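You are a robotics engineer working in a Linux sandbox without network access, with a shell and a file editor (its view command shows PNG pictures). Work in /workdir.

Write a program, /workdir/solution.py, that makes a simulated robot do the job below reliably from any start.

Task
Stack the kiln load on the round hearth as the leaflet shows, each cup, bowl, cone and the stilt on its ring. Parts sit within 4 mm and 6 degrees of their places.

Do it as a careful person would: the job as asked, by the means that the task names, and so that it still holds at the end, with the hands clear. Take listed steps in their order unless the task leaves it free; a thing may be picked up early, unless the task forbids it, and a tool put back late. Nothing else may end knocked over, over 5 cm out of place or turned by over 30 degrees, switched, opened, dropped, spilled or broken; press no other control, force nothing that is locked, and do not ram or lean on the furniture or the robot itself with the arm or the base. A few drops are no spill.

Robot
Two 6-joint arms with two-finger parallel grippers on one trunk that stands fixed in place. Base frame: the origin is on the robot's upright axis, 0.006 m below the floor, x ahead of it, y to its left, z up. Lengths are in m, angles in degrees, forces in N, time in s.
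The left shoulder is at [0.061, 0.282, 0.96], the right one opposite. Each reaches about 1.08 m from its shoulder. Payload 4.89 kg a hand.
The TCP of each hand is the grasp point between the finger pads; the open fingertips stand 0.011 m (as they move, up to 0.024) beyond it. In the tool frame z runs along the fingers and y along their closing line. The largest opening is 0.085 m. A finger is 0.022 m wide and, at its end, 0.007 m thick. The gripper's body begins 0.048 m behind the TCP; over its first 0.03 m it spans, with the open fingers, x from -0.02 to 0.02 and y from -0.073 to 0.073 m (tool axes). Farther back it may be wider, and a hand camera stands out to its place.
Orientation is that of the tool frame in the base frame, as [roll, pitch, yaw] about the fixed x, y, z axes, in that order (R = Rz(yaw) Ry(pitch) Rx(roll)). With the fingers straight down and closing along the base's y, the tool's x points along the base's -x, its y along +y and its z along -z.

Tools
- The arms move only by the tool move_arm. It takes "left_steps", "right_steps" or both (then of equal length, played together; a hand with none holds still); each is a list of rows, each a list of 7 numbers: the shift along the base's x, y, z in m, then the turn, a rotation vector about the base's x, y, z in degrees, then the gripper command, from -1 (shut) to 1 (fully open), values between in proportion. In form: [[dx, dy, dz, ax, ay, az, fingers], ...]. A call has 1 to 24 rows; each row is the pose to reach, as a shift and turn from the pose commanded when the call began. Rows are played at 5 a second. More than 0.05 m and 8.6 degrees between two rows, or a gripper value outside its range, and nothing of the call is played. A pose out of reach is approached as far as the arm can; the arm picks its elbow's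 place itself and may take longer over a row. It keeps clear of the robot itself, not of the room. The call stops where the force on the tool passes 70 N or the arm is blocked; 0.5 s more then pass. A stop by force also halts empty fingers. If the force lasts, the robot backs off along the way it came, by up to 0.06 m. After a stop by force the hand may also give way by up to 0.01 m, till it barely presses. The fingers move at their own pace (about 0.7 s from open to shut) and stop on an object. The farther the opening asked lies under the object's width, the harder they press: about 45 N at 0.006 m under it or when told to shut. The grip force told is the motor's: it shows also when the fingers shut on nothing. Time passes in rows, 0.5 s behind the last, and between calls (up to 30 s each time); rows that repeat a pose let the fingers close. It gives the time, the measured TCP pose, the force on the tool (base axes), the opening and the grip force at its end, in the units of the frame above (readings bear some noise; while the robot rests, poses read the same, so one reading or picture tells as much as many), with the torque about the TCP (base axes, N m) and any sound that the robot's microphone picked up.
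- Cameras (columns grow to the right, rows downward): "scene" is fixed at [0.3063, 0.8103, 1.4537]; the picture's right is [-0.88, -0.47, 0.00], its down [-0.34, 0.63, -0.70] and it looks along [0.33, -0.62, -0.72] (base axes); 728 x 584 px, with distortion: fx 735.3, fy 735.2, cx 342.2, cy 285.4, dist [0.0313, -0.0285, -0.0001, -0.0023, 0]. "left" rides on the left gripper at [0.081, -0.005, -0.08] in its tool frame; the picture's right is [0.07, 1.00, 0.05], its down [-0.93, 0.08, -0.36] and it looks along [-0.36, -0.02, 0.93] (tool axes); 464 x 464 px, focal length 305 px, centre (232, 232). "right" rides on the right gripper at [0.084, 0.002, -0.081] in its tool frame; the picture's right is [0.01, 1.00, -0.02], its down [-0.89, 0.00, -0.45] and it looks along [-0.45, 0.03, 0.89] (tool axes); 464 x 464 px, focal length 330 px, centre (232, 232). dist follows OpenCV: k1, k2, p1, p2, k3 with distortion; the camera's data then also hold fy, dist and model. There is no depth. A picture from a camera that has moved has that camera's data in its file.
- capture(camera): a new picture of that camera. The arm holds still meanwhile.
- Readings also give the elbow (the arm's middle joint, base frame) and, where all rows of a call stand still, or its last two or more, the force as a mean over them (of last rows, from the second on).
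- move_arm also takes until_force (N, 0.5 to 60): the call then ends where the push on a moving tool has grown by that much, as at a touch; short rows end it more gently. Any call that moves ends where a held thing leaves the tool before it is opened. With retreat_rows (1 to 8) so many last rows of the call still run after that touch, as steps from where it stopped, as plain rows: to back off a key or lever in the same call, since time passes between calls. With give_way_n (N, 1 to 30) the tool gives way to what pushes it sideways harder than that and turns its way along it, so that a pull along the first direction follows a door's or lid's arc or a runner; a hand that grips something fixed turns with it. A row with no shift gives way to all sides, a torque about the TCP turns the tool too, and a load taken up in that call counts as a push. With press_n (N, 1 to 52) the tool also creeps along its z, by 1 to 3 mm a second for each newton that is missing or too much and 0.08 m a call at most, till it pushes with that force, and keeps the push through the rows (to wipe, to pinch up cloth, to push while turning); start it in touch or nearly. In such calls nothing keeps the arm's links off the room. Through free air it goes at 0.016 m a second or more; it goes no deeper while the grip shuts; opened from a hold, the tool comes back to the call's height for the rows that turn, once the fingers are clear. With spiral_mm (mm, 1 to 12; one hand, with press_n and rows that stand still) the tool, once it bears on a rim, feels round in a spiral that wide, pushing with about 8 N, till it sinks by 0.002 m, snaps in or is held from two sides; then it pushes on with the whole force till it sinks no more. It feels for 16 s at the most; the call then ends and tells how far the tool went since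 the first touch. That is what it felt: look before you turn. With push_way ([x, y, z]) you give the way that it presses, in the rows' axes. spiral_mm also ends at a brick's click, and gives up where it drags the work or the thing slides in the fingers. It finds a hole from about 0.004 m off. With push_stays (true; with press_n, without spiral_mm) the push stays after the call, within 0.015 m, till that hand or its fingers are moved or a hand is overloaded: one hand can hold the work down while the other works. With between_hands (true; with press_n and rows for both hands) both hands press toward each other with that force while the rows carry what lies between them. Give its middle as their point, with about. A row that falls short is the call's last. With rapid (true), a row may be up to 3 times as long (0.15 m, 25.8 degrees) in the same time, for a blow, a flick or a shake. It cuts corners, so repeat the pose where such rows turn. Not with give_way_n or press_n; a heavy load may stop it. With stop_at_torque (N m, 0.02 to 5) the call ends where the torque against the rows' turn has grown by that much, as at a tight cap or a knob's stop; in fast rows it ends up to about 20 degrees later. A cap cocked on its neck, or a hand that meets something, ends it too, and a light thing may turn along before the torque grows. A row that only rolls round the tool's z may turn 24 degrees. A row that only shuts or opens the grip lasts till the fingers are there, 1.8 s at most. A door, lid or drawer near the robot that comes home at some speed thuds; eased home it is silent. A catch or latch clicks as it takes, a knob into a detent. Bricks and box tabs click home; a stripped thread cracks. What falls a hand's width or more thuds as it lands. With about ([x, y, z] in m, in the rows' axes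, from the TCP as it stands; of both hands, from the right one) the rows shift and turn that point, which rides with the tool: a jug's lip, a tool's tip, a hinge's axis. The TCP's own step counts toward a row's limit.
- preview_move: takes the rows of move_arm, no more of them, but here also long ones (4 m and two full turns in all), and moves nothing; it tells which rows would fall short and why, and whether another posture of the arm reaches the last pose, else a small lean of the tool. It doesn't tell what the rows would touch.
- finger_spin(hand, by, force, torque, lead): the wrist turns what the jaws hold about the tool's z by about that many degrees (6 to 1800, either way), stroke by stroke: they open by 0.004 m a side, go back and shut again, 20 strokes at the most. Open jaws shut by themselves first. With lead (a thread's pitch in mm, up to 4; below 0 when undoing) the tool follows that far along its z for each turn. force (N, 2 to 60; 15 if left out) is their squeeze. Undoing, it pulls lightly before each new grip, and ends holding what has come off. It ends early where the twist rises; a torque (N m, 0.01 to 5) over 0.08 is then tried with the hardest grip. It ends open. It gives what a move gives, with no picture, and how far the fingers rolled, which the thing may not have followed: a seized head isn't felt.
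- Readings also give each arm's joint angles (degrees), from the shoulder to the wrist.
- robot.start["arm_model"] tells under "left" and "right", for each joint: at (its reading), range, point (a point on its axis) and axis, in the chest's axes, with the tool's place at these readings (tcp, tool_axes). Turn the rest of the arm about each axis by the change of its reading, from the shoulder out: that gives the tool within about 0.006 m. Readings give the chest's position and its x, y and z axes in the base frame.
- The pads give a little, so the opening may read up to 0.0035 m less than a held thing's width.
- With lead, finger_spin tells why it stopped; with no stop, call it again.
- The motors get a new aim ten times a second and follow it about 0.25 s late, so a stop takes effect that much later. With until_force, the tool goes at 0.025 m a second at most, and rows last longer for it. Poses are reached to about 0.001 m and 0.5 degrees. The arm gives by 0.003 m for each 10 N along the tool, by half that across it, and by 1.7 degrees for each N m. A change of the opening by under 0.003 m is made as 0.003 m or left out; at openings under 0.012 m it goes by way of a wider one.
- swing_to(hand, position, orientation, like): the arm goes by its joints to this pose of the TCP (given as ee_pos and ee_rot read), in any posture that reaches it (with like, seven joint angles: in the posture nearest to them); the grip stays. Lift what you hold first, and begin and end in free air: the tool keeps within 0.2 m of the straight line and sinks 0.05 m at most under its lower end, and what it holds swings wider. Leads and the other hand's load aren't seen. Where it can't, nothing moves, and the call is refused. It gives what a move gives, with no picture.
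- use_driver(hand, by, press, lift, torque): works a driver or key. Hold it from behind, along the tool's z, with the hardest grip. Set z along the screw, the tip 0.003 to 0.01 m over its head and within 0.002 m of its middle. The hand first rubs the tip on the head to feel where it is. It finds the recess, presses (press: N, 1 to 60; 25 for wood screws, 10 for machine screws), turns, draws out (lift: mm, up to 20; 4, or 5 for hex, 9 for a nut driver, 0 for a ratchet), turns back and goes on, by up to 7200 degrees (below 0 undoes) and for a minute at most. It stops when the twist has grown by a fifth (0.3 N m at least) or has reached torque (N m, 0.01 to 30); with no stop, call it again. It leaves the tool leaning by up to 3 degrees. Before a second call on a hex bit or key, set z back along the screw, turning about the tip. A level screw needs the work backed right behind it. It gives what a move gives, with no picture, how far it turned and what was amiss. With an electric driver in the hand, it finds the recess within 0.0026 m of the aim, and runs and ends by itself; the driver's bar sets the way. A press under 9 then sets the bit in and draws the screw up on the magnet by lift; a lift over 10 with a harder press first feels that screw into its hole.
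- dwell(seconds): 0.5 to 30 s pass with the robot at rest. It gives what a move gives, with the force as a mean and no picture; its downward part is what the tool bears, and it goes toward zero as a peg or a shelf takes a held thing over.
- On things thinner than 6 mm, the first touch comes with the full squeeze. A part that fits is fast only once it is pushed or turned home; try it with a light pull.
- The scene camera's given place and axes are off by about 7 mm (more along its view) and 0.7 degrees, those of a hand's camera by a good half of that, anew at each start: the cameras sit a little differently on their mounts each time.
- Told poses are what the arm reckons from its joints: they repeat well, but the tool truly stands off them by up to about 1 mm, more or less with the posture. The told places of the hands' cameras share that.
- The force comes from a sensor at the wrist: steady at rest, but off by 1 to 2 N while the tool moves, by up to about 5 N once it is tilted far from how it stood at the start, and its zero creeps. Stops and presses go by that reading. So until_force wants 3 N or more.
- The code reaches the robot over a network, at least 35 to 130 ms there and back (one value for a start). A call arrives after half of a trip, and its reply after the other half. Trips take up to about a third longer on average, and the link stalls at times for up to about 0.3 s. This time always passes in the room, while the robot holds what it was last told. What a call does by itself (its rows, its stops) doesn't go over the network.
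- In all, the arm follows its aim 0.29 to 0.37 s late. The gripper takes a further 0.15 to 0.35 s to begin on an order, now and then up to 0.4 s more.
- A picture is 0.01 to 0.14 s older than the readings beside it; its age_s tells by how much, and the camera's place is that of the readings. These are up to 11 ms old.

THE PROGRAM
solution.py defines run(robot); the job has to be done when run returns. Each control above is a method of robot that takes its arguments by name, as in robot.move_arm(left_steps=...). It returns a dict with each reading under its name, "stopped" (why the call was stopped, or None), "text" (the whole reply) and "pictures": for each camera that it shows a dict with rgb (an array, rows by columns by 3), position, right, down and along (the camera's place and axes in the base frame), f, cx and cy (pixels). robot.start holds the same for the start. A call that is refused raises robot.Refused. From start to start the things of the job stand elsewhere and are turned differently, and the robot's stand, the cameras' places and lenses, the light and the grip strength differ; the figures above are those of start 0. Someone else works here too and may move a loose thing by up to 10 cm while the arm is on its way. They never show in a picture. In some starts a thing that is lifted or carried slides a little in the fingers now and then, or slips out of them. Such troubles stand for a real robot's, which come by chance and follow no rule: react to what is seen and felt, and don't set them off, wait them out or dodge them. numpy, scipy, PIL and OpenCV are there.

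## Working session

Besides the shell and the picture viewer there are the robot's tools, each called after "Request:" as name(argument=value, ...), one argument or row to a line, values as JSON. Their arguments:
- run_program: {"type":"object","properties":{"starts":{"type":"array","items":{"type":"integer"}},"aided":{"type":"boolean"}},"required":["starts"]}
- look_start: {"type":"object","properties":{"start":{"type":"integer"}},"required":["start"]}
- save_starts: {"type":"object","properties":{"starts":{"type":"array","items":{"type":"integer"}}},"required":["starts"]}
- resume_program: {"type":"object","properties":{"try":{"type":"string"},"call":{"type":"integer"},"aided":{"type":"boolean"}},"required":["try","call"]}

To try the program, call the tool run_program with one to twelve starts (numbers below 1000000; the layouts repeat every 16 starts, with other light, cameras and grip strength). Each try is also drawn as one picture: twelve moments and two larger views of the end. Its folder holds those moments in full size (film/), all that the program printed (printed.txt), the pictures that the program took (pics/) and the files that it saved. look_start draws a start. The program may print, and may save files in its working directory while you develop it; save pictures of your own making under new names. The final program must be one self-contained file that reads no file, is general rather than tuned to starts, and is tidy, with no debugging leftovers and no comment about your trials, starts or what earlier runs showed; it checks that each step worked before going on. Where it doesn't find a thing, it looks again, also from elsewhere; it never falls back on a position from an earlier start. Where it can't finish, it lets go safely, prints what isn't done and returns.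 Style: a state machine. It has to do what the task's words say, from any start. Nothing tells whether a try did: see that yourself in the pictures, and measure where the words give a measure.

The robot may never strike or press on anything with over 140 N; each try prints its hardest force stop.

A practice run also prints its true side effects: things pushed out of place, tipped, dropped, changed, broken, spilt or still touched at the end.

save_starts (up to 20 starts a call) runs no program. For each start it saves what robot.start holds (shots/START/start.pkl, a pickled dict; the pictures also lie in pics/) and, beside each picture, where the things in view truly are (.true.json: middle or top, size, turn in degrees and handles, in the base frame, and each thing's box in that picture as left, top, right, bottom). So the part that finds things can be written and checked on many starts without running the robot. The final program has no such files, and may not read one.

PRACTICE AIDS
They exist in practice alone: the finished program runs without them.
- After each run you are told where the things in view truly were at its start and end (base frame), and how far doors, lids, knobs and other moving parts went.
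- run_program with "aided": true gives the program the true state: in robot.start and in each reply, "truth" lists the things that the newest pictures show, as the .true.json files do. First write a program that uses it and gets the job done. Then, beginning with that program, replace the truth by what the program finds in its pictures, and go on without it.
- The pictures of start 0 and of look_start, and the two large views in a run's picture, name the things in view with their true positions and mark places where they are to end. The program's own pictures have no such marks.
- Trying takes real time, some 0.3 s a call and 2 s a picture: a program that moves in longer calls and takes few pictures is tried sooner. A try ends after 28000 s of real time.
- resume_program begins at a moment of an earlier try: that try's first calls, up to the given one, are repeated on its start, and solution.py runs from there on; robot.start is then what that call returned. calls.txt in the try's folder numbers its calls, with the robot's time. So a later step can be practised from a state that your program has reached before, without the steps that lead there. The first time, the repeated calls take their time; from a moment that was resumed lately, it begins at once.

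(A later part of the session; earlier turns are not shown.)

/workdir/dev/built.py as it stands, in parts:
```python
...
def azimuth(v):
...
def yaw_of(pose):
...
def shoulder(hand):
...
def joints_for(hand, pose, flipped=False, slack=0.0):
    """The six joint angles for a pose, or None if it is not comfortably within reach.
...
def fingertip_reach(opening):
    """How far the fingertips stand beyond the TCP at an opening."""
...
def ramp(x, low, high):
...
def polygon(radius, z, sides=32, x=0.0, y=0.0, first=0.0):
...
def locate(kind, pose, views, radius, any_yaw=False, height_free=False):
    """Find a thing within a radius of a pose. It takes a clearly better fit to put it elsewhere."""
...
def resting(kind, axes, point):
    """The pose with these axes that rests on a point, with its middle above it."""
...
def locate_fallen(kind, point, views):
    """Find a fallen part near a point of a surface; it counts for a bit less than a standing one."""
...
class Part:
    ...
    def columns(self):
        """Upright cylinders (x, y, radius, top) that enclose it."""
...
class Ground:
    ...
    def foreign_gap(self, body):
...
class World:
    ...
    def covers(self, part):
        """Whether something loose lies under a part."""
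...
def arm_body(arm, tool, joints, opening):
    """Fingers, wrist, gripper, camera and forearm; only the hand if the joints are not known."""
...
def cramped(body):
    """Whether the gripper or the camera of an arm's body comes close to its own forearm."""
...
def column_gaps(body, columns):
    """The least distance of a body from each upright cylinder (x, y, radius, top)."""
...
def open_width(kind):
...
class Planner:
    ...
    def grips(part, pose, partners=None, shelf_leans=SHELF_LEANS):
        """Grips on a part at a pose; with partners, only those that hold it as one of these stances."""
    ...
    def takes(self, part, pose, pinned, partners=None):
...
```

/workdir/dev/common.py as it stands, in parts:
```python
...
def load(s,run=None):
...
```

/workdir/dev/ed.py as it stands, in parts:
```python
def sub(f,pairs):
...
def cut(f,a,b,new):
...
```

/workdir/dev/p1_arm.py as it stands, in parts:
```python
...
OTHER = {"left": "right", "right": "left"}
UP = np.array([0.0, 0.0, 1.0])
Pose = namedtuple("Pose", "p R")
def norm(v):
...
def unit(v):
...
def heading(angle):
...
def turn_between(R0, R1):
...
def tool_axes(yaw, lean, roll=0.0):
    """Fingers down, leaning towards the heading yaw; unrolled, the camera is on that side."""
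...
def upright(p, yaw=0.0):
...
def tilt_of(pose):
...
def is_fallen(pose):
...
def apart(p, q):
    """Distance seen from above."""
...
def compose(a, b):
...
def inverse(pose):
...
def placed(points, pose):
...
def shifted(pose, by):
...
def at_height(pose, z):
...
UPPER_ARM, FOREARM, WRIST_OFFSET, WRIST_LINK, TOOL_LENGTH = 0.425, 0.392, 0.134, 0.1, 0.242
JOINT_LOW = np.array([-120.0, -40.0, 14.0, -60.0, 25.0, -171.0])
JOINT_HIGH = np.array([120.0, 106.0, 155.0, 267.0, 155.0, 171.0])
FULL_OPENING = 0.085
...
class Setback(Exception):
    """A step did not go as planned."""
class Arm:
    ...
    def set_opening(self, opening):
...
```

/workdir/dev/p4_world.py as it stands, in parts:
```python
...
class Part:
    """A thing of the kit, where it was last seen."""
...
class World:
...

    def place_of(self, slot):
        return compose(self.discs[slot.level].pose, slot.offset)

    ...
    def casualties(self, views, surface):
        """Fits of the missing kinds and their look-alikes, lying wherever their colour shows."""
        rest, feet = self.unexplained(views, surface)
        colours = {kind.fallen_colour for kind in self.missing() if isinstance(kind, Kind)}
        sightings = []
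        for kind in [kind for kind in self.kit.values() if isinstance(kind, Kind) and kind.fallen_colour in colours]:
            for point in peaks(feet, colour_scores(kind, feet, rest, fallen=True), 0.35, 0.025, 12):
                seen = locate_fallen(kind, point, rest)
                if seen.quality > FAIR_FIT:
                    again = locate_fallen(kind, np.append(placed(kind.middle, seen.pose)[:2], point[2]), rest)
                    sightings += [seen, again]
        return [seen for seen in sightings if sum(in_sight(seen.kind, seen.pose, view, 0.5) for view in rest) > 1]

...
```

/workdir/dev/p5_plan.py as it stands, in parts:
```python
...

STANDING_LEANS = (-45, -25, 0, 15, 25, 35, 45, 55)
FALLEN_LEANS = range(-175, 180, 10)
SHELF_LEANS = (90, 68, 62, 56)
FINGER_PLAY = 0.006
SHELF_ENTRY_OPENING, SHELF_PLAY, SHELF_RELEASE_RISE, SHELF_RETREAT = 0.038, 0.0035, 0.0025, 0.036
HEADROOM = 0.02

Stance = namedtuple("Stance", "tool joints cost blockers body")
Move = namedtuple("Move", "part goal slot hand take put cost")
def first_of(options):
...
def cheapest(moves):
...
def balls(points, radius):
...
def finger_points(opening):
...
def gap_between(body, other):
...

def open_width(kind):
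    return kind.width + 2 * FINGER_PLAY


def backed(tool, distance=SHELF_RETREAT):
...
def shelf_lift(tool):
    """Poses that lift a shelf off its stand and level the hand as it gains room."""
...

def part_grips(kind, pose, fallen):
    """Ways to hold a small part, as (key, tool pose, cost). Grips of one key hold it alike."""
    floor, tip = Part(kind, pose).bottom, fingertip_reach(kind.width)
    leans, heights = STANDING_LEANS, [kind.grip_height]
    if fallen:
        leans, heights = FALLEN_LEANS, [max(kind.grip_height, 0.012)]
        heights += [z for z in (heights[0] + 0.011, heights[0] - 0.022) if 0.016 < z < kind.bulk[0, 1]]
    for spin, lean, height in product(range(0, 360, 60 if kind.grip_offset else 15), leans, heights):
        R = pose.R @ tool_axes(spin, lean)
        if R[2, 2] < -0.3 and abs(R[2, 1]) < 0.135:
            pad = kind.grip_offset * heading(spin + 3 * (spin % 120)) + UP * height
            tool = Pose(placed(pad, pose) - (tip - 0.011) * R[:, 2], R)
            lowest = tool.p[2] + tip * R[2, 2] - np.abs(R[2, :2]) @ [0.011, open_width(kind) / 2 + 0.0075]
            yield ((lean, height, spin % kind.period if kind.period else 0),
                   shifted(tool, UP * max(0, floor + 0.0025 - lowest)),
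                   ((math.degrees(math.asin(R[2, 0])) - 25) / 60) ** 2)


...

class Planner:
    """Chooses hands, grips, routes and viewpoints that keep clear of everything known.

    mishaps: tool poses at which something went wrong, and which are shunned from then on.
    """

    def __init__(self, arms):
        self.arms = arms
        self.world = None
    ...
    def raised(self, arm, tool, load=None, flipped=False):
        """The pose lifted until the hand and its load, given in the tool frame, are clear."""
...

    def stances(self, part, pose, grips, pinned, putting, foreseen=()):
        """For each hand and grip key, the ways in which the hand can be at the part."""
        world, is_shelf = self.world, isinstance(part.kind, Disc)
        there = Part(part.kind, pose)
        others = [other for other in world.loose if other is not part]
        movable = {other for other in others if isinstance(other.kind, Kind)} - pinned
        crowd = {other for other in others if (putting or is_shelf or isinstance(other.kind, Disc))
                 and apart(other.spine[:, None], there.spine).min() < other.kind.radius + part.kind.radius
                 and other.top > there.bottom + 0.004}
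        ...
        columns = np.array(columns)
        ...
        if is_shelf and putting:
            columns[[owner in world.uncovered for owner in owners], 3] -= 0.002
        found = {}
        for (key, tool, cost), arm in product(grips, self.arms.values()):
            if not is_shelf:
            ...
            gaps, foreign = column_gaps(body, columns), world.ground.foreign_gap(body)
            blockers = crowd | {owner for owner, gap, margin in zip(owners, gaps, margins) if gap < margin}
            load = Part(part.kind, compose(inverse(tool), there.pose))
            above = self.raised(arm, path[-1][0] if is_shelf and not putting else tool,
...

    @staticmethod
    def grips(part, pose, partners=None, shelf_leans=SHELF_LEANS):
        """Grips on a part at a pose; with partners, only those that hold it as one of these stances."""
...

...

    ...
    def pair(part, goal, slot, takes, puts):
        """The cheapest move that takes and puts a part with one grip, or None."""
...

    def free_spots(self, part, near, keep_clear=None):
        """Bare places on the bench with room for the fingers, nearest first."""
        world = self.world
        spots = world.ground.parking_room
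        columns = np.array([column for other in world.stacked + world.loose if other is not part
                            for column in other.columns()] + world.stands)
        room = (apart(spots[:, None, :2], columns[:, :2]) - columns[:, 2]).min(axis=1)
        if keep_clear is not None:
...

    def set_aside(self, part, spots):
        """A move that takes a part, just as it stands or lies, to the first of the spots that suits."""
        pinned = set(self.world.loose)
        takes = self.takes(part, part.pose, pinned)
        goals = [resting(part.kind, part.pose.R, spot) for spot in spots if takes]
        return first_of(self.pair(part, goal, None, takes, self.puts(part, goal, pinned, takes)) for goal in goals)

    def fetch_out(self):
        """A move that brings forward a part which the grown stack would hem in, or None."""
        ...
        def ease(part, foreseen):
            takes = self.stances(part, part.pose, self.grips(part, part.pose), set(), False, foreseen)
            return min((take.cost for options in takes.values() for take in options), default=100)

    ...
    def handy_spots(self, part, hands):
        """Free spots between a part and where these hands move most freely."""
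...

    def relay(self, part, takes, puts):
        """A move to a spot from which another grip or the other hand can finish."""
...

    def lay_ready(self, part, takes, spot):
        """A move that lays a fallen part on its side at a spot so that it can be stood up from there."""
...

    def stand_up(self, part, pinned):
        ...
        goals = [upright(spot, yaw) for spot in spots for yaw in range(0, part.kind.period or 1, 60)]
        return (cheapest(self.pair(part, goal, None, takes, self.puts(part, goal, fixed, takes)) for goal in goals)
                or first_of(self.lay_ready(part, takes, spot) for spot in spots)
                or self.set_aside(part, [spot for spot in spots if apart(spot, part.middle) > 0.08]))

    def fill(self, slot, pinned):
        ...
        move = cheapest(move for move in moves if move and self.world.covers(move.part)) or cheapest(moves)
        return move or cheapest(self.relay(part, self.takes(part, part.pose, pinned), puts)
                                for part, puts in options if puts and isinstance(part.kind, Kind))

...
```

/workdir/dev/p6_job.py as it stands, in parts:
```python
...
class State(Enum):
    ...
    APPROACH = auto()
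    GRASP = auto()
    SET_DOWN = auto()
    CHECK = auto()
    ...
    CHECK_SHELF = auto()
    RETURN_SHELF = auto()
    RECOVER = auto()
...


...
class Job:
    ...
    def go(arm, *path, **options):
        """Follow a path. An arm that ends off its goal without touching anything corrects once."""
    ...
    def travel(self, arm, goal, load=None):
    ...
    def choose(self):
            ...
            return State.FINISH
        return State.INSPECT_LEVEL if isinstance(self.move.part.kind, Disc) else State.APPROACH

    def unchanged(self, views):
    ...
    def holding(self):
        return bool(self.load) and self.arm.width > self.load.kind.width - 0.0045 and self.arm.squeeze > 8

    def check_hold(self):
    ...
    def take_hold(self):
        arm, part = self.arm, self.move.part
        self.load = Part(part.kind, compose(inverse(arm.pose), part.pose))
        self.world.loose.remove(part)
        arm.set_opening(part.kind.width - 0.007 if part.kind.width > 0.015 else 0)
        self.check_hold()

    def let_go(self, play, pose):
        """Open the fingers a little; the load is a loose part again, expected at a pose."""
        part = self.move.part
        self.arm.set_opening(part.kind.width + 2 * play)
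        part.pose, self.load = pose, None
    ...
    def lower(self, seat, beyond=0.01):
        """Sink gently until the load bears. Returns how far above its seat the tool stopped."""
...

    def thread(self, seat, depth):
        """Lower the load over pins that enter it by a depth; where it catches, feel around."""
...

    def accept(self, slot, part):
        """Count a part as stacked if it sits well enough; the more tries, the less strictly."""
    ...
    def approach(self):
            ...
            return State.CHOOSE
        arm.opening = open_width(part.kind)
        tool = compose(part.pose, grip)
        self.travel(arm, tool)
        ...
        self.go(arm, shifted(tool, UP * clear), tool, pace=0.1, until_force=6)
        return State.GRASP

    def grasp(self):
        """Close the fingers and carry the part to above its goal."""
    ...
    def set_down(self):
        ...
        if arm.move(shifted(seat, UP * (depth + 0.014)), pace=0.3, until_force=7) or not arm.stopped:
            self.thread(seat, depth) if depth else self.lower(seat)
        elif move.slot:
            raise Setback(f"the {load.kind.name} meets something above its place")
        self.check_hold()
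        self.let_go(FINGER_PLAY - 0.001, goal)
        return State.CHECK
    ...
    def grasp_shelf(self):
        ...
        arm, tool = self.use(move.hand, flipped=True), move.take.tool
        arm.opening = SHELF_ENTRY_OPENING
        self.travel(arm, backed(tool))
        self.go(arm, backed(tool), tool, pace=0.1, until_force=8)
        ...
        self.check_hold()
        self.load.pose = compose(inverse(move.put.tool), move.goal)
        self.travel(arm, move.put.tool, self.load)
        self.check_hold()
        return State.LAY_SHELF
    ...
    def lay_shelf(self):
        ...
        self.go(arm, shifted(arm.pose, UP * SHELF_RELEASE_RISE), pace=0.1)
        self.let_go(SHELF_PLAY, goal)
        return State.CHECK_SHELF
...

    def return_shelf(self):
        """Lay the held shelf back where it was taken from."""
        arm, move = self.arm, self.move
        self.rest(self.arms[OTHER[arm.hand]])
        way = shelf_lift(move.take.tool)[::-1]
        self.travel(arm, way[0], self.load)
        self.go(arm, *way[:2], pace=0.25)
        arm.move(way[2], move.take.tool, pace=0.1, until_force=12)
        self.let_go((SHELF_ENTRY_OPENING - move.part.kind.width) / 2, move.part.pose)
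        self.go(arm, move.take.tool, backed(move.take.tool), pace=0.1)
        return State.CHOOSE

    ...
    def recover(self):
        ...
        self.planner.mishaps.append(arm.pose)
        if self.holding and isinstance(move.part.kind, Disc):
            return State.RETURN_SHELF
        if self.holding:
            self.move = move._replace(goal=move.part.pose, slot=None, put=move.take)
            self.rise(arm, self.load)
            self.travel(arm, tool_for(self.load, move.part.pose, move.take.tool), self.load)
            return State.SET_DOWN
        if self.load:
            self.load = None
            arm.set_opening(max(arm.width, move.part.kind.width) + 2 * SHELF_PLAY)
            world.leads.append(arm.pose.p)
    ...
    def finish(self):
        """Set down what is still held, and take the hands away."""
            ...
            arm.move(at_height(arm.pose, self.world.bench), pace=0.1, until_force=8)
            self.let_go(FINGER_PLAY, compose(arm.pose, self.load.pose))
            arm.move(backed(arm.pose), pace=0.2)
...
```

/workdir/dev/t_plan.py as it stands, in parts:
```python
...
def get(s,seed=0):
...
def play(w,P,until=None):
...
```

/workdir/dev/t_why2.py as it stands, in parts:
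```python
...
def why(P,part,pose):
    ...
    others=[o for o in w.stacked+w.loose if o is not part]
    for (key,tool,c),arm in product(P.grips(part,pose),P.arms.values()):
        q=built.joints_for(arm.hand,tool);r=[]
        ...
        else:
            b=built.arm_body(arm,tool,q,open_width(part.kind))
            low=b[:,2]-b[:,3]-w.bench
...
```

View /workdir/dev/a.png

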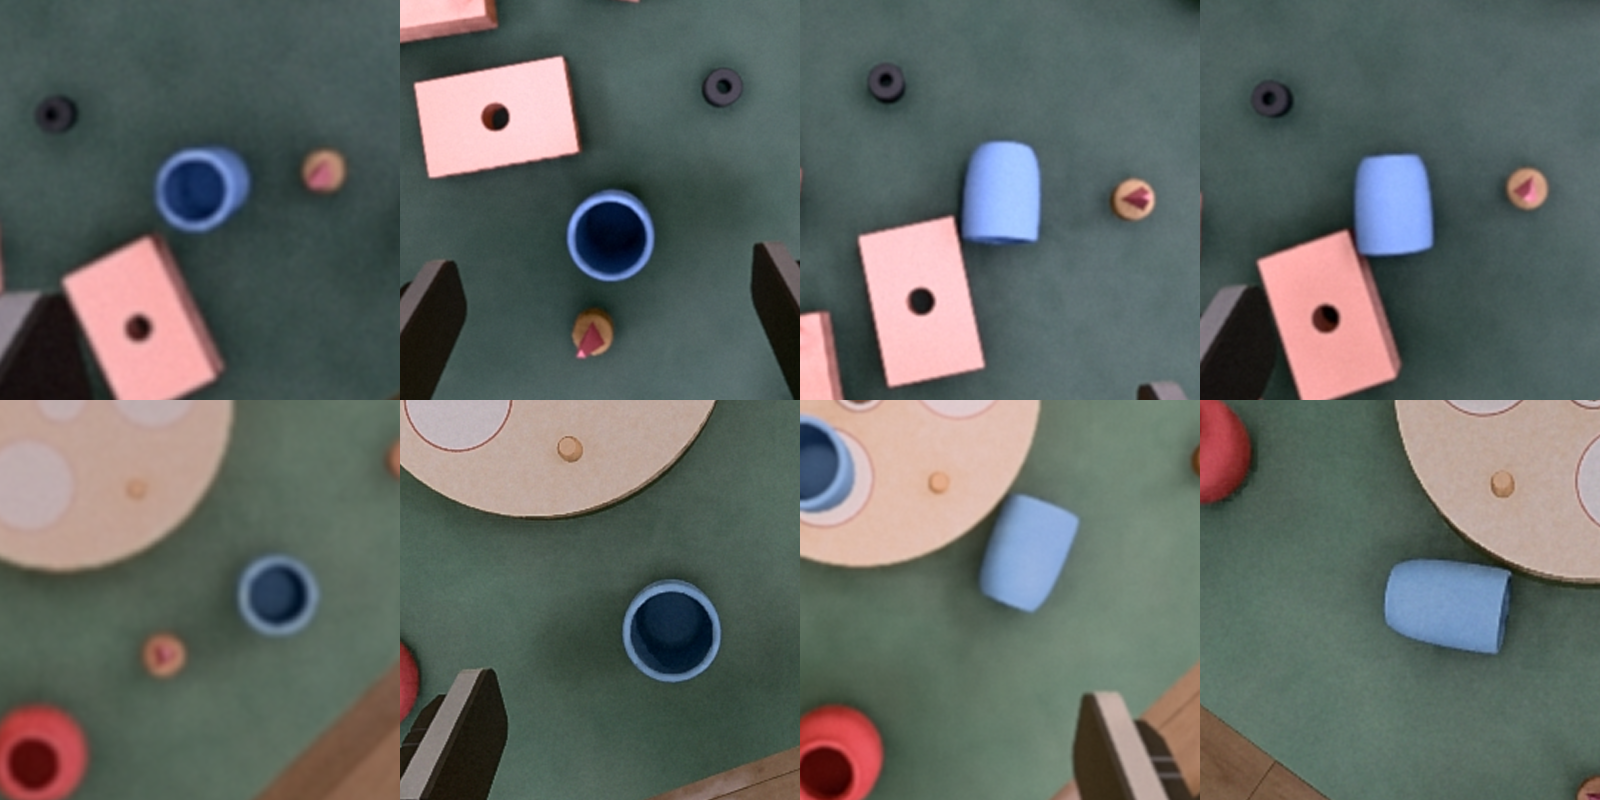

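```bash
cd /workdir/dev; export OMP_NUM_THREADS=1; cat > t_why3.py <<'E'
from t_why2 import *
for s,seed,name in ((2,1,'pot'),(2,2,'pot'),(11,3,'stilt')):
    w,P=get(s,seed);print(s,seed,built.shoulder('left'))
    if name=='stilt': print(play(w,P,lambda w:len(w.discs)==2))
    p=[p for p in w.loose if p.kind.name==name][0];print(p.pose.p,yaw_of(p.pose),len(P.takes(p,p.pose,set())),len(P.takes(p,p.pose,set(w.loose))));why(P,p,p.pose)
E
python3 t_why3.py & (python3 t_why.py 7 2 > /tmp/a7; python3 t_why.py 10 1 > /tmp/a10;  python3 t_why.py 12 2 > /tmp/a12); wait; wc -l /tmp/a7 /tmp/a10 /tmp/a12; cut -c1-130 /tmp/a7 | head -70
```

```text
2 1 [0.043  0.4286 0.973 ]
[1.0456 0.0302 0.7212] 52.707751281767244 0 0
2 2 [0.0523 0.4144 0.9726]
[1.0456 0.0302 0.7212] -107.47412389930966 0 0
      (55, 60.0) l:hear,shel,cup
11 3 [0.0425 0.4263 0.9657]
['shel:r68/1.9']
[ 0.8978 -0.2711  0.748 ] 138.6 0 0
      (-25, -20.0) r:OK r:cup,shel r:shel
      (25, 20.0) r:OK r:cup,shel r:shel
      (35, 40.0) r:OK r:shel
      (55, 60.0) r:OK r:hear,tall,shel r:shor,bowl
  55 /tmp/a7
  51 /tmp/a10
  45 /tmp/a12
 151 total
['shel:l68/2.5', 'FAIL shelf over the lower shelf']
put
   ('left', -90, -51, 0) 90:foreign
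   ('left', -90, -39, 12) 90:OK
   ('left', -90, -27, 24) 90:OK
   ('left', -90, -15, 36) 90:OK
   ('left', -90, -3, 48) 90:shor
   ('left', -90, 9, 60) 90:shor
   ('left', -90, 21, 72) 90:shor
   ('left', -90, 33, 84) 90:lim1[  33   66   51   27 -156   90]
   ('left', 90, -51, 0) 90:foreign
   ('left', 90, -39, 12) 90:OK
   ('left', 90, -27, 24) 90:OK
   ('left', 90, -15, 36) 90:OK
   ('left', 90, -3, 48) 90:shor
   ('left', 90, 9, 60) 90:shor
   ('left', 90, 21, 72) 90:shor
   ('left', 90, 33, 84) 90:lim1[  33   66   51   27 -156  -90]
   ('right', -90, -15, 36) 90:OK
   ('right', -90, -3, 48) 90:shor
   ('right', -90, 9, 60) 90:shor
   ('right', -90, 21, 72) 90:shor
   ('right', -90, 33, 84) 90:OK
   ('right', -90, 45, 96) 90:OK
   ('right', -90, 57, 108) 90:OK
   ('right', -90, 69, 0) 90:OK
   ('right', 90, -15, 36) 90:OK
   ('right', 90, -3, 48) 90:shor
   ('right', 90, 9, 60) 90:shor
   ('right', 90, 21, 72) 90:shor
   ('right', 90, 33, 84) 90:OK
   ('right', 90, 45, 96) 90:OK
   ('right', 90, 57, 108) 90:OK
   ('right', 90, 69, 0) 90:OK
[0.835  0.3692 0.7637]
   ('left', -90, -55, 12) 90:lim0[-32  63  78  51  -3  90] 68:lim0[-30  73  52 -45 -22  11] 62:foreign,lim2[-31  73  53 -43 -17  1
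   ('left', -90, -43, 24) 90:lim0[-31  58  91  60 -16  90] 68:foreign,lim2[-30  58  79   7 -21  52] 62:foreign,lim2[-30  58  77  -
   ('left', -90, -31, 36) 68:foreign 62:foreign 56:foreign
   ('left', -90, -19, 48) 68:foreign 62:foreign 56:foreign
   ('left', -90, -7, 60) 68:foreign 62:OK 56:OK
   ('left', -90, 5, 72) 68:stil 62:stil 56:stil
   ('left', -90, 17, 84) 68:stil 62:stil 56:stil
   ('left', -90, 29, 96) 68:stil 62:stil 56:stil
   ('left', -90, 41, 108) 68:OK 62:OK 56:OK
   ('left', -90, 53, 0) 90:lim0[  16   66   72   48 -159   90] 68:lim3[  16   61   64   10 -156  114] 62:lim3[  16   62   61    2 
   ('left', 90, -55, 12) 90:lim0[-32  63  78  51  -3 -90] 68:lim0[ -30   73   52  -45  -22 -169] 62:foreign,lim1[ -32   70   54  -
   ('left', 90, -43, 24) 90:lim0[-31  58  91  60 -16 -90] 68:foreign,lim2[ -30   58   79    7  -21 -128] 62:foreign,lim2[ -30   58
   ('left', 90, -31, 36) 68:foreign 62:foreign 56:foreign
   ('left', 90, -19, 48) 68:foreign 62:OK 56:foreign
   ('left', 90, -7, 60) 68:OK 62:OK 56:OK
   ('left', 90, 5, 72) 68:stil 62:stil 56:stil
   ('left', 90, 17, 84) 68:stil 62:stil 56:stil
   ('left', 90, 29, 96) 68:stil 62:stil 56:stil
   ('left', 90, 41, 108) 68:OK 62:OK 56:OK
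   ('left', 90, 53, 0) 90:lim0[  16   66   72   48 -159  -90] 68:lim3[  16   61   64   10 -156  -66] 62:lim3[  16   62   61    2 -
```

```bash
cd /workdir/dev; for f in /tmp/a10 /tmp/a12; do grep -v "', 90," $f | cut -c1-150; done
```

```text
['shel:l56/5.3', 'FAIL shelf over the lower shelf']
put
   ('left', -90, -60, 0) 90:OK
   ('left', -90, -48, 12) 90:OK
   ('left', -90, -36, 24) 90:OK
   ('left', -90, -24, 36) 90:shor
   ('left', -90, -12, 48) 90:shor
   ('left', -90, 0, 60) 90:shor
   ('left', -90, 12, 72) 90:shor
   ('left', -90, 24, 84) 90:lim1[  41   76   40   26 -155   90],shor
   ('right', -90, -24, 36) 90:shor
   ('right', -90, -12, 48) 90:shor
   ('right', -90, 0, 60) 90:shor
   ('right', -90, 12, 72) 90:shor
   ('right', -90, 24, 84) 90:shor
   ('right', -90, 36, 96) 90:OK
   ('right', -90, 48, 108) 90:OK
   ('right', -90, 60, 0) 90:lim1[ -5  59  78  47 -24 -90]
[ 0.9643 -0.2791  0.6863]
   ('right', -90, -34, 0) 68:bowl,cup,shel 62:bowl,cup,shel 56:bowl,cup,shel
   ('right', -90, -22, 12) 68:OK 62:OK 56:OK
   ('right', -90, -10, 24) 68:OK 62:OK 56:OK
   ('right', -90, 2, 36) 68:OK 62:OK 56:OK
   ('right', -90, 14, 48) 68:OK 62:OK 56:OK
   ('right', -90, 26, 60) 68:OK 62:OK 56:OK
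   ('right', -90, 38, 72) 68:OK 62:OK 56:OK
   ('right', -90, 50, 84) 90:lim0[-20  76  63  48 -19 -90] 68:lim2[ -20   76   49    1  -24 -122] 62:lim3[ -20   72   52    0  -23 -121] 56:lim3[ -20 
['PARK-shor:r25/0.0', 'shel:r68/1.5', 'FAIL shelf over the lower shelf']
put
   ('left', -90, -62, 84) 90:OK
   ('left', -90, -50, 96) 90:OK
   ('left', -90, -38, 108) 90:OK
   ('left', -90, -26, 0) 90:OK
   ('right', -90, -38, 108) 90:OK
   ('right', -90, -26, 0) 90:OK
   ('right', -90, -14, 12) 90:OK
   ('right', -90, -2, 24) 90:OK
   ('right', -90, 10, 36) 90:OK
   ('right', -90, 22, 48) 90:shor
   ('right', -90, 34, 60) 90:shor
[ 1.0174 -0.0212  0.7676]
   ('left', -90, -46, 24) 68:OK 62:OK
   ('left', -90, -34, 36) 68:OK 62:OK 56:OK
   ('left', -90, -22, 48) 68:stil 62:stil 56:OK
   ('left', -90, -10, 60) 68:stil 62:stil 56:OK
   ('left', -90, 2, 72) 68:stil 62:lim0[  24   89    1  -31 -113  103]
   ('right', -90, 2, 72) 68:stil 62:stil
   ('right', -90, 14, 84) 68:OK 62:OK 56:OK
   ('right', -90, 26, 96) 68:OK 62:OK 56:OK
   ('right', -90, 38, 108) 68:shel,shor 62:shel,shor 56:shor
   ('right', -90, 50, 0) 68:bowl,cup,shel,shor,tall
```

```bash
cd /workdir; python3 - <<'E'
import pickle
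s=pickle.load(open('shots/0/start.pkl','rb'))
for h in ('left','right'):
    m=s['arm_model'][h]
    print(type(m), m.keys() if isinstance(m,dict) else '')
    for j in (m['joints'] if 'joints' in m else []): print(j)
E
```

```text
<class 'dict'> dict_keys(['at', 'range', 'point', 'axis', 'slides', 'tcp', 'tool_axes'])
<class 'dict'> dict_keys(['at', 'range', 'point', 'axis', 'slides', 'tcp', 'tool_axes'])
```

```bash
cd /workdir/dev; export OMP_NUM_THREADS=1; cat > t_why3.py <<'E'
from t_why2 import *
w,P=get(11,3);print(play(w,P,lambda w:len(w.discs)==2));print([(p.kind.name,p.pose.p) for p in w.loose if p.kind.name in('shelf','stilt')],w.stands,w.hearth.pose.p)
p=[p for p in w.loose if p.kind.name=='stilt'][0];print(w.covers([q for q in w.loose if q.kind.name=='shelf'][0]))
w.loose=[q for q in w.loose if q.kind.name!='shelf']
print({k:[round(s.cost,1) for s in v] for k,v in P.takes(p,p.pose,set()).items()})
E
python3 t_why3.py; python3 - <<'E'
import pickle
s=pickle.load(open('/workdir/shots/0/start.pkl','rb'))
print(s['arm_model']['left']['range'])
E
```

```text
['shel:r68/1.9']
[('shelf', array([0.9701, 0.1635, 0.7959])), ('stilt', array([ 0.8978, -0.2711,  0.748 ]))] [(np.float64(0.9075047149084208), np.float64(-0.3607993643420405), 0.055, np.float64(0.7854115387885239)), (np.float64(0.9700562989073431), np.float64(0.1635334620977364), 0.055, np.float64(0.7857390011453043))] [ 0.9393 -0.1112  0.779 ]
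False
{}
[[-170.0, 170.0], [-95.0, 112.0], [0.0, 0.0], [2.0, 164.0], [-66.0, 273.0], [-170.0, 170.0], [-175.0, 175.0]]
```

```bash
cd /workdir/dev; export OMP_NUM_THREADS=1; cat >> t_why3.py <<'E'
for key,tool,c in P.grips(p,p.pose):
    arm=P.arms['right'];q=built.joints_for('right',tool)
    if q is None: continue
    b=built.arm_body(arm,tool,q,open_width(p.kind))
    print(key,round(azimuth(tool.R[:,0])),'stand %.1f'%(1e3*column_gaps(b,np.array(w.stands)).min()),[(o.kind.name,round(1e3*column_gaps(b,np.array(o.columns())).min())) for o in w.stacked+w.loose if o is not p and column_gaps(b,np.array(o.columns())).min()<0.006],'for %.0f'%(1e3*w.ground.foreign_gap(b)),cramped(b))
E
python3 t_why3.py | tail -n +5
```

```text
(-45, np.float64(0.005172092985575397), 0) 139 stand 30.9 [('hearth', 0), ('tall prop', 4), ('shelf', 0)] for 215 False
(-25, np.float64(0.005172092985575397), 0) 139 stand 31.7 [('shelf', 0)] for 212 False
(0, np.float64(0.005172092985575397), 0) 139 stand 24.2 [('shelf', 0)] for 179 False
(15, np.float64(0.005172092985575397), 0) 139 stand 15.0 [('shelf', 0)] for 155 False
(-45, np.float64(0.005172092985575397), 60) -161 stand 0.0 [] for 179 False
(-25, np.float64(0.005172092985575397), 60) -161 stand 2.4 [] for 180 False
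(0, np.float64(0.005172092985575397), 60) -161 stand 9.3 [('cup', 4), ('shelf', 0)] for 127 False
(-45, np.float64(0.005172092985575397), 0) -101 stand -7.4 [] for 147 False
(-25, np.float64(0.005172092985575397), 0) -101 stand 0.0 [] for 176 False
(0, np.float64(0.005172092985575397), 0) -101 stand 0.0 [] for 163 False
(15, np.float64(0.005172092985575397), 0) -101 stand 0.0 [('shelf', -4)] for 157 False
(25, np.float64(0.005172092985575397), 0) -101 stand 0.0 [('cup', 4), ('shelf', -20)] for 154 False
(0, np.float64(0.005172092985575397), 60) -41 stand 24.2 [('shelf', 0)] for 145 False
(15, np.float64(0.005172092985575397), 60) -41 stand 32.7 [('shelf', 0)] for 164 False
(25, np.float64(0.005172092985575397), 60) -41 stand 31.7 [('shelf', 0)] for 178 False
(35, np.float64(0.005172092985575397), 60) -41 stand 31.1 [('hearth', 4), ('shelf', 0)] for 195 False
(45, np.float64(0.005172092985575397), 60) -41 stand 30.9 [('hearth', 0), ('tall prop', 4), ('shelf', 0)] for 213 False
(55, np.float64(0.005172092985575397), 60) -41 stand 31.2 [('hearth', 0), ('tall prop', 2), ('shelf', 0)] for 216 False
(0, np.float64(0.005172092985575397), 0) 19 stand 9.3 [('cup', 4), ('shelf', 0)] for 86 False
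(15, np.float64(0.005172092985575397), 0) 19 stand 5.8 [('shelf', 0)] for 114 False
(25, np.float64(0.005172092985575397), 0) 19 stand 2.4 [] for 135 False
(35, np.float64(0.005172092985575397), 0) 19 stand 0.0 [] for 157 False
(45, np.float64(0.005172092985575397), 0) 19 stand 0.0 [] for 179 False
(55, np.float64(0.005172092985575397), 0) 19 stand 0.0 [('short prop', -16), ('bowl', -1)] for 179 False
(-25, np.float64(0.005172092985575397), 60) 79 stand 0.0 [('cup', -30), ('shelf', -30)] for 154 False
(0, np.float64(0.005172092985575397), 60) 79 stand 0.0 [('cup', 4), ('shelf', -24)] for 163 False
(15, np.float64(0.005172092985575397), 60) 79 stand 0.0 [] for 171 False
(25, np.float64(0.005172092985575397), 60) 79 stand 0.0 [] for 176 False
(35, np.float64(0.005172092985575397), 60) 79 stand 0.0 [] for 162 False
(45, np.float64(0.005172092985575397), 60) 79 stand 0.0 [] for 147 False
(55, np.float64(0.005172092985575397), 60) 79 stand 0.0 [] for 144 False
```

```bash
cd /workdir/dev; cp -r /workdir/dev /workdir/dev_bak012 2>/dev/null; rm -rf /workdir/dev_bak012/W /workdir/dev_bak012/*.pkl; cat > /tmp/e1.py <<'E'
import sys;sys.path.insert(0,'/workdir/dev')
from ed import *
sub('p1_arm.py',[("-40.0, 14.0,","-40.0, 9.0,")])
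sub('p5_plan.py',[
("STANDING_LEANS = (-45, -25, 0, 15, 25, 35, 45, 55)","STANDING_LEANS = (-45, -25, 0, 15, 25, 35, 45, 50, 55)"),
("FINGER_PLAY = 0.006\n","FINGER_PLAYS = (0.006, 0.003)\nPUSH_OPENING = 0.014\n"),
('Stance = namedtuple("Stance", "tool joints cost blockers body")',
 '# Grips of one key hold a part alike. Of the openings, the first that has room is used.\nGrip = namedtuple("Grip", "key tool cost width openings")\nStance = namedtuple("Stance", "tool width opening joints cost blockers body")'),
('''def open_width(kind):
    return kind.width + 2 * FINGER_PLAY
''','''def openings_for(span):
    return [span + 2 * play for play in FINGER_PLAYS if span + 2 * play <= FULL_OPENING]


def lean_cost(R):
    """The hand works best when it leans a little towards its camera."""
    return ((math.degrees(math.asin(R[2, 0])) - 25) / 60) ** 2


def clear_of_floor(tool, floor, width):
    """The tool pose, lifted if need be so that the closing fingertips do not scrape."""
    lowest = (tool.p[2] + fingertip_reach(width) * tool.R[2, 2]
              - np.abs(tool.R[2, :2]) @ [0.011, width / 2 + FINGER_PLAYS[0] + 0.0075])
    return shifted(tool, UP * max(0, floor + 0.0025 - lowest))
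'''),
])
cut('p5_plan.py','def part_grips','class Planner','''def side_grips(kind, pose, fallen):
    """Ways to hold a small part across its axis."""
    floor, tip = Part(kind, pose).bottom, fingertip_reach(kind.width)
    leans, heights = STANDING_LEANS, [kind.grip_height]
    if fallen:
        leans, heights = FALLEN_LEANS, [max(kind.grip_height, 0.012)]
        heights += [z for z in heights[0] + np.array([0.011, -0.022, -0.038]) if 0.012 < z < kind.bulk[0, 1]]
    for spin, lean, height in product(range(0, 360, 60 if kind.grip_offset else 15), leans, heights):
        R = pose.R @ tool_axes(spin, lean)
        if R[2, 2] < -0.3 and abs(R[2, 1]) < 0.135:
            pad = kind.grip_offset * heading(spin + 3 * (spin % 120)) + UP * height
            tool = Pose(placed(pad, pose) - (tip - 0.011) * R[:, 2], R)
            yield Grip((lean, height, spin % kind.period if kind.period else 0),
                       clear_of_floor(tool, floor, kind.width), lean_cost(R), kind.width, openings_for(kind.width))


def end_grips(kind, pose):
    """Ways to hold a round part that lies on its side by its two ends."""
    if kind.period or not 60 < tilt_of(pose) < 120:
        return
    part, along = Part(kind, pose), heading(azimuth(pose.R[:, 2]))
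    reach = (placed(kind.skin, pose) - part.middle) @ along
    pad = part.middle + along * (reach.min() + reach.max()) / 2
    for spin, lean in product((-90, 90), STANDING_LEANS):
        R = tool_axes(azimuth(along) + spin, lean)
        tool = Pose(pad - (fingertip_reach(kind.height) - 0.006) * R[:, 2], R)
        yield Grip((lean, "ends", spin), clear_of_floor(tool, part.bottom, kind.height), lean_cost(R) + 1,
                   kind.height, openings_for(np.ptp(reach)))


def push_grips(kind, pose, way):
    """Ways to set the fingertips just behind a lying part, to push it along a way."""
    part, tip = Part(kind, pose), fingertip_reach(PUSH_OPENING)
    rear = (placed(kind.skin, pose) @ way).min()
    for spin, lean in product(range(0, 360, 90), (-25, 0, 15, 25, 35)):
        R = tool_axes(azimuth(way) + spin, lean)
        tool = clear_of_floor(Pose(part.middle - (tip - 0.008) * R[:, 2], R), part.bottom, PUSH_OPENING)
        fingers = placed(finger_points(PUSH_OPENING), tool)
        front = (fingers[fingers[:, 2] < part.top + 0.008] @ way).max()
        yield Grip((lean, "push", spin), shifted(tool, way * (rear - front - 0.004)),
                   (lean / 35) ** 2 + bool(spin % 180), 0.0, [PUSH_OPENING])


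def shelf_grips(kind, pose, leans, opening):
    """Ways to pinch a shelf's rim. Near the bench there is only room for a slanting hand."""
    half_bite = 0.135 * kind.radius
    for spin, roll, lean in product(range(0, 360, 3), (90, -90), leans):
        R = tool_axes(spin, lean, roll)
        pad = (half_bite - kind.radius) * heading(spin) - UP * kind.height / 2
        tool = Pose(pad - (fingertip_reach(kind.width) - half_bite) * R[:, 2], R)
        yield Grip((roll, spin % 120), compose(pose, tool), ((90 - lean) / 30) ** 4, kind.width, [opening])


''')
cut('p5_plan.py','        found = {}\n        for (key, tool, cost), arm','    @staticmethod\n    def pair','''
        def stance(arm, grip, opening):
            path, load = [grip.tool], Part(part.kind, compose(inverse(grip.tool), pose))
            if is_shelf and putting:
                path = [shifted(tool, UP * SHELF_RELEASE_RISE) for tool in (grip.tool, backed(grip.tool))]
            elif is_shelf:
                path, load = [grip.tool, backed(grip.tool), *shelf_lift(grip.tool)], None
            joints = []
            for tool in path:
                joints.append(joints_for(arm.hand, tool, is_shelf))
                if joints[-1] is None:
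                    return None
            bodies = [arm_body(arm, tool, q, opening) for tool, q in zip(path, joints)]
            body = np.vstack(bodies)
            gaps, foreign = column_gaps(body, columns), world.ground.foreign_gap(body)
            blockers = crowd | {owner for owner, gap, margin in zip(owners, gaps, margins) if gap < margin}
            if (blockers - movable or foreign < 0.003 or any(map(cramped, bodies))
                    or (body[:, 2] - body[:, 3]).min() < world.bench + 0.002
                    or gap_between(body[body[:, 3] > 0], self.resting[OTHER[arm.hand]]) < 0.04):
                return None
            above = self.raised(arm, grip.tool if load else path[-1], load, is_shelf)
            if joints_for(arm.hand, above, is_shelf) is None:
                return None
            cost = grip.cost + 4 * grip.openings.index(opening) + 10 * len(blockers)
            cost += 3 * (ramp(np.append(gaps, foreign), 0.025, 0) ** 3).sum()
            cost += ramp(joints[0][2], 45, 9) ** 2 * 1.4 + 0.3 * ramp(abs(joints[0][5]), 160, 171)
            cost += sum(3 for bad in self.mishaps
                        if apart(bad.p, grip.tool.p) < 0.015 and norm(turn_between(bad.R, grip.tool.R)) < 25)
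            return Stance(grip.tool, grip.width, opening, joints[0], cost, blockers, body)

        found = {}
        for grip, arm in product(grips, self.arms.values()):
            if partners is None or (arm.hand, grip.key) in partners:
                best = first_of(stance(arm, grip, opening) for opening in grip.openings)
                if best:
                    found.setdefault((arm.hand, grip.key), []).append(best)
        return found

    @staticmethod
    def grips(part, pose, putting):
        kind = part.kind
        if isinstance(kind, Kind):
            return [*side_grips(kind, pose, is_fallen(part.pose)), *end_grips(kind, pose)]
        if putting:
            return shelf_grips(kind, pose, [90], kind.width + 2 * SHELF_PLAY)
        return shelf_grips(kind, pose, SHELF_LEANS, SHELF_ENTRY_OPENING)

    def takes(self, part, pose, pinned, partners=None, foreseen=()):
        return self.stances(part, pose, self.grips(part, pose, False), pinned, False, partners, foreseen)

    def puts(self, part, pose, pinned, partners=None):
        return self.stances(part, pose, self.grips(part, pose, True), pinned, True, partners)

''')
cut('p5_plan.py','    def relay(','    def lay_ready','''    def relay(self, part, pinned, puts):
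        """A move to a spot from which another grip or the other hand can finish. Shelves go on a stand."""
        takes = self.takes(part, part.pose, pinned)
        if isinstance(part.kind, Disc):
            spots, ways_down = self.world.free_stands(part), self.takes
        else:
            hands = {hand for hand, _ in takes} & {hand for hand, _ in puts}
            spots, ways_down = self.handy_spots(part, hands), self.puts

        def via(goal):
            first = self.pair(part, goal, None, takes, ways_down(part, goal, pinned, takes))
            second = first and self.pair(part, None, None, self.takes(part, goal, pinned, puts), puts)
            return second and first._replace(cost=first.cost + second.cost)

        yaws = np.linspace(0, part.kind.period, 8, endpoint=False) if part.kind.period else [0]
        return first_of(cheapest(via(upright(spot, yaw)) for yaw in yaws) for spot in spots if takes)

    def shove(self, part, pinned):
        """A move that pushes a hemmed-in, lying part lengthwise to where it can be gripped."""
        world = self.world
        columns = self.columns_without(part)

        def gaps(shift):
            body = balls(part.spine + shift, part.kind.radius)
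            return np.append(column_gaps(body, columns), world.ground.foreign_gap(body))

        def push(angle):
            way = heading(azimuth(part.pose.R[:, 2]) + angle)
            starts = ends = self.stances(part, part.pose, push_grips(part.kind, part.pose, way), pinned, False)
            for distance in np.arange(0.02, 0.15, 0.02):
                goal = shifted(part.pose, distance * way)
                ends = self.stances(part, goal, push_grips(part.kind, goal, way), pinned, False, ends)
                if (not ends or np.any(gaps(distance * way) < np.minimum(gaps(0), 0.005) - 0.002)
                        or apart(world.ground.parking_room, part.middle + distance * way).min() > 0.04):
                    return None
                if distance > 0.03 and self.takes(part, shifted(goal, -0.01 * way), pinned):
                    move = self.pair(part, goal, None, starts, ends)
                    return move._replace(cost=move.cost + 20 * distance + 2 * bool(angle % 180))
            return None

        return cheapest(map(push, (0, 180, -20, 20, 160, 200))) if part.bottom < world.bench + 0.01 else None

''')
sub('p5_plan.py',[
('''    def stances(self, part, pose, grips, pinned, putting, foreseen=()):
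        """For each hand and grip key, the ways in which the hand can be at the part."""''',
'''    def stances(self, part, pose, grips, pinned, putting, partners=None, foreseen=()):
        """For each hand and grip key, the ways in which the hand can be at the part.

        Loose parts that are not pinned may be in the way. partners limits the hands and keys.
        """'''),
("            blockers = crowd | {owner for owner, gap, margin in zip(owners, gaps, margins) if gap < margin}\n",
 "            blockers = {owner for owner, gap, margin in zip(owners, gaps, margins) if gap < margin}\n            blockers.update(crowd if grip.width else ())\n"),
('''    def free_spots(self, part''','''    def columns_without(self, part):
        world = self.world
        return np.array([column for other in world.stacked + world.loose if other is not part
                         for column in other.columns()] + world.stands)

    def free_spots(self, part'''),
('''        spots = world.ground.parking_room
        columns = np.array([column for other in world.stacked + world.loose if other is not part
                            for column in other.columns()] + world.stands)
''','''        spots, columns = world.ground.parking_room, self.columns_without(part)
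'''),
("takes = self.stances(part, part.pose, self.grips(part, part.pose), set(), False, foreseen)","takes = self.takes(part, part.pose, set(), foreseen=foreseen)"),
("                or self.set_aside(part, [spot for spot in spots if apart(spot, part.middle) > 0.08]))",
 "                or self.set_aside(part, [spot for spot in spots if apart(spot, part.middle) > 0.08], pinned)\n                or self.shove(part, pinned))"),
('''    def set_aside(self, part, spots):
        """A move that takes a part, just as it stands or lies, to the first of the spots that suits."""
        pinned = set(self.world.loose)
        takes = self.takes(part, part.pose, pinned)
''','''    def set_aside(self, part, spots, pinned=None):
        """A move that takes a part, just as it stands or lies, to the first of the spots that suits."""
        fixed = set(self.world.loose)
        takes = self.takes(part, part.pose, fixed if pinned is None else pinned)
'''),
("self.puts(part, goal, pinned, takes)) for goal in goals)\n\n    def fetch_out","self.puts(part, goal, fixed, takes)) for goal in goals)\n\n    def fetch_out"),
('''        return move or cheapest(self.relay(part, self.takes(part, part.pose, pinned), puts)
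                                for part, puts in options if puts and isinstance(part.kind, Kind))''',
'''        return move or cheapest(self.relay(part, pinned, puts) for part, puts in options if puts)'''),
])
sub('p4_world.py',[
('''    def place_of(self, slot):''','''    def free_stands(self, shelf):
        """Where a shelf's middle would be on each stand that no other shelf lies on, nearest first."""
        spots = [np.array([x, y, top + shelf.kind.height]) for x, y, _, top in self.stands]
        others = [part for part in self.loose if part is not shelf and part.bottom > self.bench + 0.01]
        return sorted((spot for spot in spots if all(apart(spot, part.middle) > 0.08 for part in others)),
                      key=lambda spot: apart(spot, shelf.middle))

    def place_of(self, slot):'''),
('''                    again = locate_fallen(kind, np.append(placed(kind.middle, seen.pose)[:2], point[2]), rest)
                    sightings += [seen, again]
''','''                    below = np.append(placed(kind.middle, seen.pose)[:2], point[2])
                    sightings += [seen, locate_fallen(kind, below, rest),
                                  locate(kind, upright(below), rest, 0.008, any_yaw=True)]
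'''),
])
sub('p6_job.py',[
("    GRASP = auto()\n","    PUSH = auto()\n    GRASP = auto()\n"),
("    RETURN_SHELF = auto()","    PARK_SHELF = auto()"),
("        return State.INSPECT_LEVEL if isinstance(self.move.part.kind, Disc) else State.APPROACH\n",
 "        if isinstance(self.move.part.kind, Disc):\n            return State.INSPECT_LEVEL if self.move.slot else State.APPROACH_SHELF\n        return State.APPROACH\n"),
("self.arm.width > self.load.kind.width - 0.0045","self.arm.width > self.move.take.width - 0.0045"),
("        arm, part = self.arm, self.move.part\n        self.load =","        arm, part, width = self.arm, self.move.part, self.move.take.width\n        self.load ="),
("arm.set_opening(part.kind.width - 0.007 if part.kind.width > 0.015 else 0)","arm.set_opening(width - 0.007 if width > 0.015 else 0)"),
("def let_go(self, play, pose):","def let_go(self, opening, pose):"),
("self.arm.set_opening(part.kind.width + 2 * play)","self.arm.set_opening(opening)"),
("        arm.opening = open_width(part.kind)\n","        arm.opening = move.take.opening\n"),
('''        return State.GRASP

''','''        return State.GRASP if move.take.width else State.PUSH

    def push(self):
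        """Slide a hemmed-in part along the bench with the fingertips, and draw them back."""
        arm, move = self.arm, self.move
        way = move.put.tool.p - move.take.tool.p
        if arm.move(shifted(arm.pose, way), pace=0.1, until_force=8):
            move.part.pose = move.goal
        self.go(arm, shifted(arm.pose, -0.008 * unit(way)), pace=0.1)
        return State.CHECK

'''),
('''            self.thread(seat, depth) if depth else self.lower(seat)
''','''            self.thread(seat, depth, slack=depth - 0.0015 if depth else 0.02)
'''),
("self.let_go(FINGER_PLAY - 0.001, goal)","self.let_go(move.put.opening - 0.0015, goal)"),
("        arm.opening = SHELF_ENTRY_OPENING\n","        arm.opening = move.take.opening\n"),
('''        self.load.pose = compose(inverse(move.put.tool), move.goal)
        self.travel(arm, move.put.tool, self.load)
''','''        self.load.pose = compose(inverse(arm.pose), at_height(move.part.pose, arm.pose.p[2] + move.take.width / 2))
        if not move.slot:
            return State.PARK_SHELF
        self.travel(arm, move.put.tool, self.load)
'''),
("        self.thread(seat, depth)\n","        self.thread(seat, depth, slack=0.004)\n"),
("self.let_go(SHELF_PLAY, goal)","self.let_go(move.put.opening, goal)"),
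('''    def return_shelf(self):
        """Lay the held shelf back where it was taken from."""''','''    def park_shelf(self):
        """Lay the held shelf on a stand."""'''),
("way = shelf_lift(move.take.tool)[::-1]","way = shelf_lift(move.put.tool)[::-1]"),
('''        arm.move(way[2], move.take.tool, pace=0.1, until_force=12)
        self.let_go((SHELF_ENTRY_OPENING - move.part.kind.width) / 2, move.part.pose)
        self.go(arm, move.take.tool, backed(move.take.tool), pace=0.1)
''','''        arm.move(way[2], move.put.tool, pace=0.1, until_force=12)
        self.check_hold()
        self.let_go(move.put.opening, move.goal)
        self.go(arm, move.put.tool, backed(move.put.tool), pace=0.1)
'''),
('''        if self.holding and isinstance(move.part.kind, Disc):
            return State.RETURN_SHELF
        if self.holding:
            self.move = move._replace(goal=move.part.pose, slot=None, put=move.take)
''','''        if self.holding:
            self.move = move._replace(goal=move.part.pose, slot=None, put=move.take)
            if isinstance(move.part.kind, Disc):
                return State.PARK_SHELF
'''),
("max(arm.width, move.part.kind.width) + 2 * SHELF_PLAY","max(arm.width, move.take.width) + 2 * SHELF_PLAY"),
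("self.let_go(FINGER_PLAY, compose(arm.pose, self.load.pose))","self.let_go(self.move.take.opening, compose(arm.pose, self.load.pose))"),
])
cut('p6_job.py','    def thread(','    def accept','''    def thread(self, seat, depth, slack):
        """Lower the load until it bears within a slack of its seat. On pins of a depth, feel around."""
        arm = self.arm
        for offset in [np.zeros(3), *polygon(0.0015, 0, 4), *polygon(0.003, 0, 6, first=45)]:
            if offset.any():
                height = max(arm.pose.p[2] + 0.012, seat.p[2] + depth + 0.004)
                self.go(arm, at_height(arm.pose, height), at_height(shifted(seat, offset), height), pace=0.1)
            if self.lower(shifted(seat, offset)) < slack:
                return
        raise Setback(f"the {self.load.kind.name} does not go down to its place")

''')
E
python3 /tmp/e1.py; grep -n "open_width\|FINGER_PLAY\b" p*.py; sed -i 's/for (key,tool,c),arm in product(P.grips(part,pose),P.arms.values()):/for (key,tool,c,wd,ops),arm in product(P.grips(part,pose,False),P.arms.values()):/; s/open_width(part.kind)/ops[0]/' t_why2.py; export OMP_NUM_THREADS=1; python3 -c "import common"; (python3 t_plan.py "[1]" 2 10; python3 t_plan.py "[3]" 11) & python3 t_plan.py "[2]" 2 7 12; wait
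```

```text
2 2 15s shel:r68/5.2 shel:r68/1.3 FAIL pot over the upper shelf
1 2 16s shel:r62/6.5 shel:r68/1.3 FAIL pot over the upper shelf
2 7 21s shel:l68/2.5 PARK-shel:l68/3.8 shel:l68/1.5
1 10 28s shel:l56/5.3 PARK-shel:r68/3.5 shel:r68/1.4
3 11 13s shel:r68/1.9 cone:r25/3.3 shel:l68/0.6 PARK-stil:r25/9.8
2 12 24s PARK-shor:r25/0.0 shel:r68/1.5 PARK-shel:l56/4.2 shel:r68/0.6
```

```bash
cd /workdir/dev; export OMP_NUM_THREADS=1; cat > t_why3.py <<'E'
from t_why2 import *
for seed in (0,1,2,4):
  w,P=get(2,seed);p=[p for p in w.loose if p.kind.name=='pot'][0];print(seed,built.shoulder('left'),p.pose.p,len(P.takes(p,p.pose,set())),len(P.takes(p,p.pose,set(w.loose))))
  for (key,tool,c,wd,ops),arm in product(P.grips(p,p.pose,False),P.arms.values()):
    q=built.joints_for(arm.hand,tool)
    if q is None: continue
    b=built.arm_body(arm,tool,q,ops[0])
    print('  ',key[0],round(azimuth(tool.R[:,0])),q.round(),'low %.0f'%(1e3*((b[:,2]-b[:,3]).min()-w.bench)),[(o.kind.name,round(1e3*column_gaps(b,np.array(o.columns())).min())) for o in w.stacked+w.loose if o is not p and column_gaps(b,np.array(o.columns())).min()<0.006],'for %.0f'%(1e3*w.ground.foreign_gap(b)),cramped(b),built.joints_for(arm.hand,P.raised(arm,tool)) is not None)
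E
python3 t_why3.py
```

```text
0 [0.06 0.42 0.96] [1.0456 0.0302 0.7212] 1 1
   -45 150 [ 11.  90.  16. 150.  77. -14.] low 3 [('hearth', 5), ('shelf', -30)] for 21 False True
   -45 165 [ 14.  91.  15. 151.  89.  -1.] low 3 [('hearth', 3), ('shelf', -22)] for 26 False True
   50 -45 [  8.  94.  10. 148.  62. 154.] low 4 [('hearth', 5), ('shelf', -4)] for 15 False True
   55 -45 [  7.  95.  12. 156.  60. 156.] low 4 [('hearth', 4), ('shelf', -16), ('cup', -5)] for 8 False True
   45 -30 [ 11.  90.  16. 150.  77. 166.] low 4 [('hearth', 5)] for 21 False True
   50 -30 [ 11.  90.  21. 159.  75. 167.] low 4 [('hearth', 2), ('shelf', -4)] for 21 False True
   55 -30 [ 11.  91.  22. 166.  74. 169.] low 4 [('hearth', 0), ('shelf', -16), ('cup', 1)] for 21 False True
1 [0.043  0.4286 0.973 ] [1.0456 0.0302 0.7212] 0 0
2 [0.0523 0.4144 0.9726] [1.0456 0.0302 0.7212] 0 0
   50 -32 [ 10.  94.  12. 154.  73. 165.] low 4 [('hearth', 2), ('shelf', -4)] for 20 False True
   55 -32 [ 10.  95.  15. 162.  71. 166.] low 4 [('hearth', 0), ('shelf', -16), ('cup', -3)] for 20 False True
4 [0.0482 0.4569 0.9497] [1.0456 0.0302 0.7212] 0 0
```

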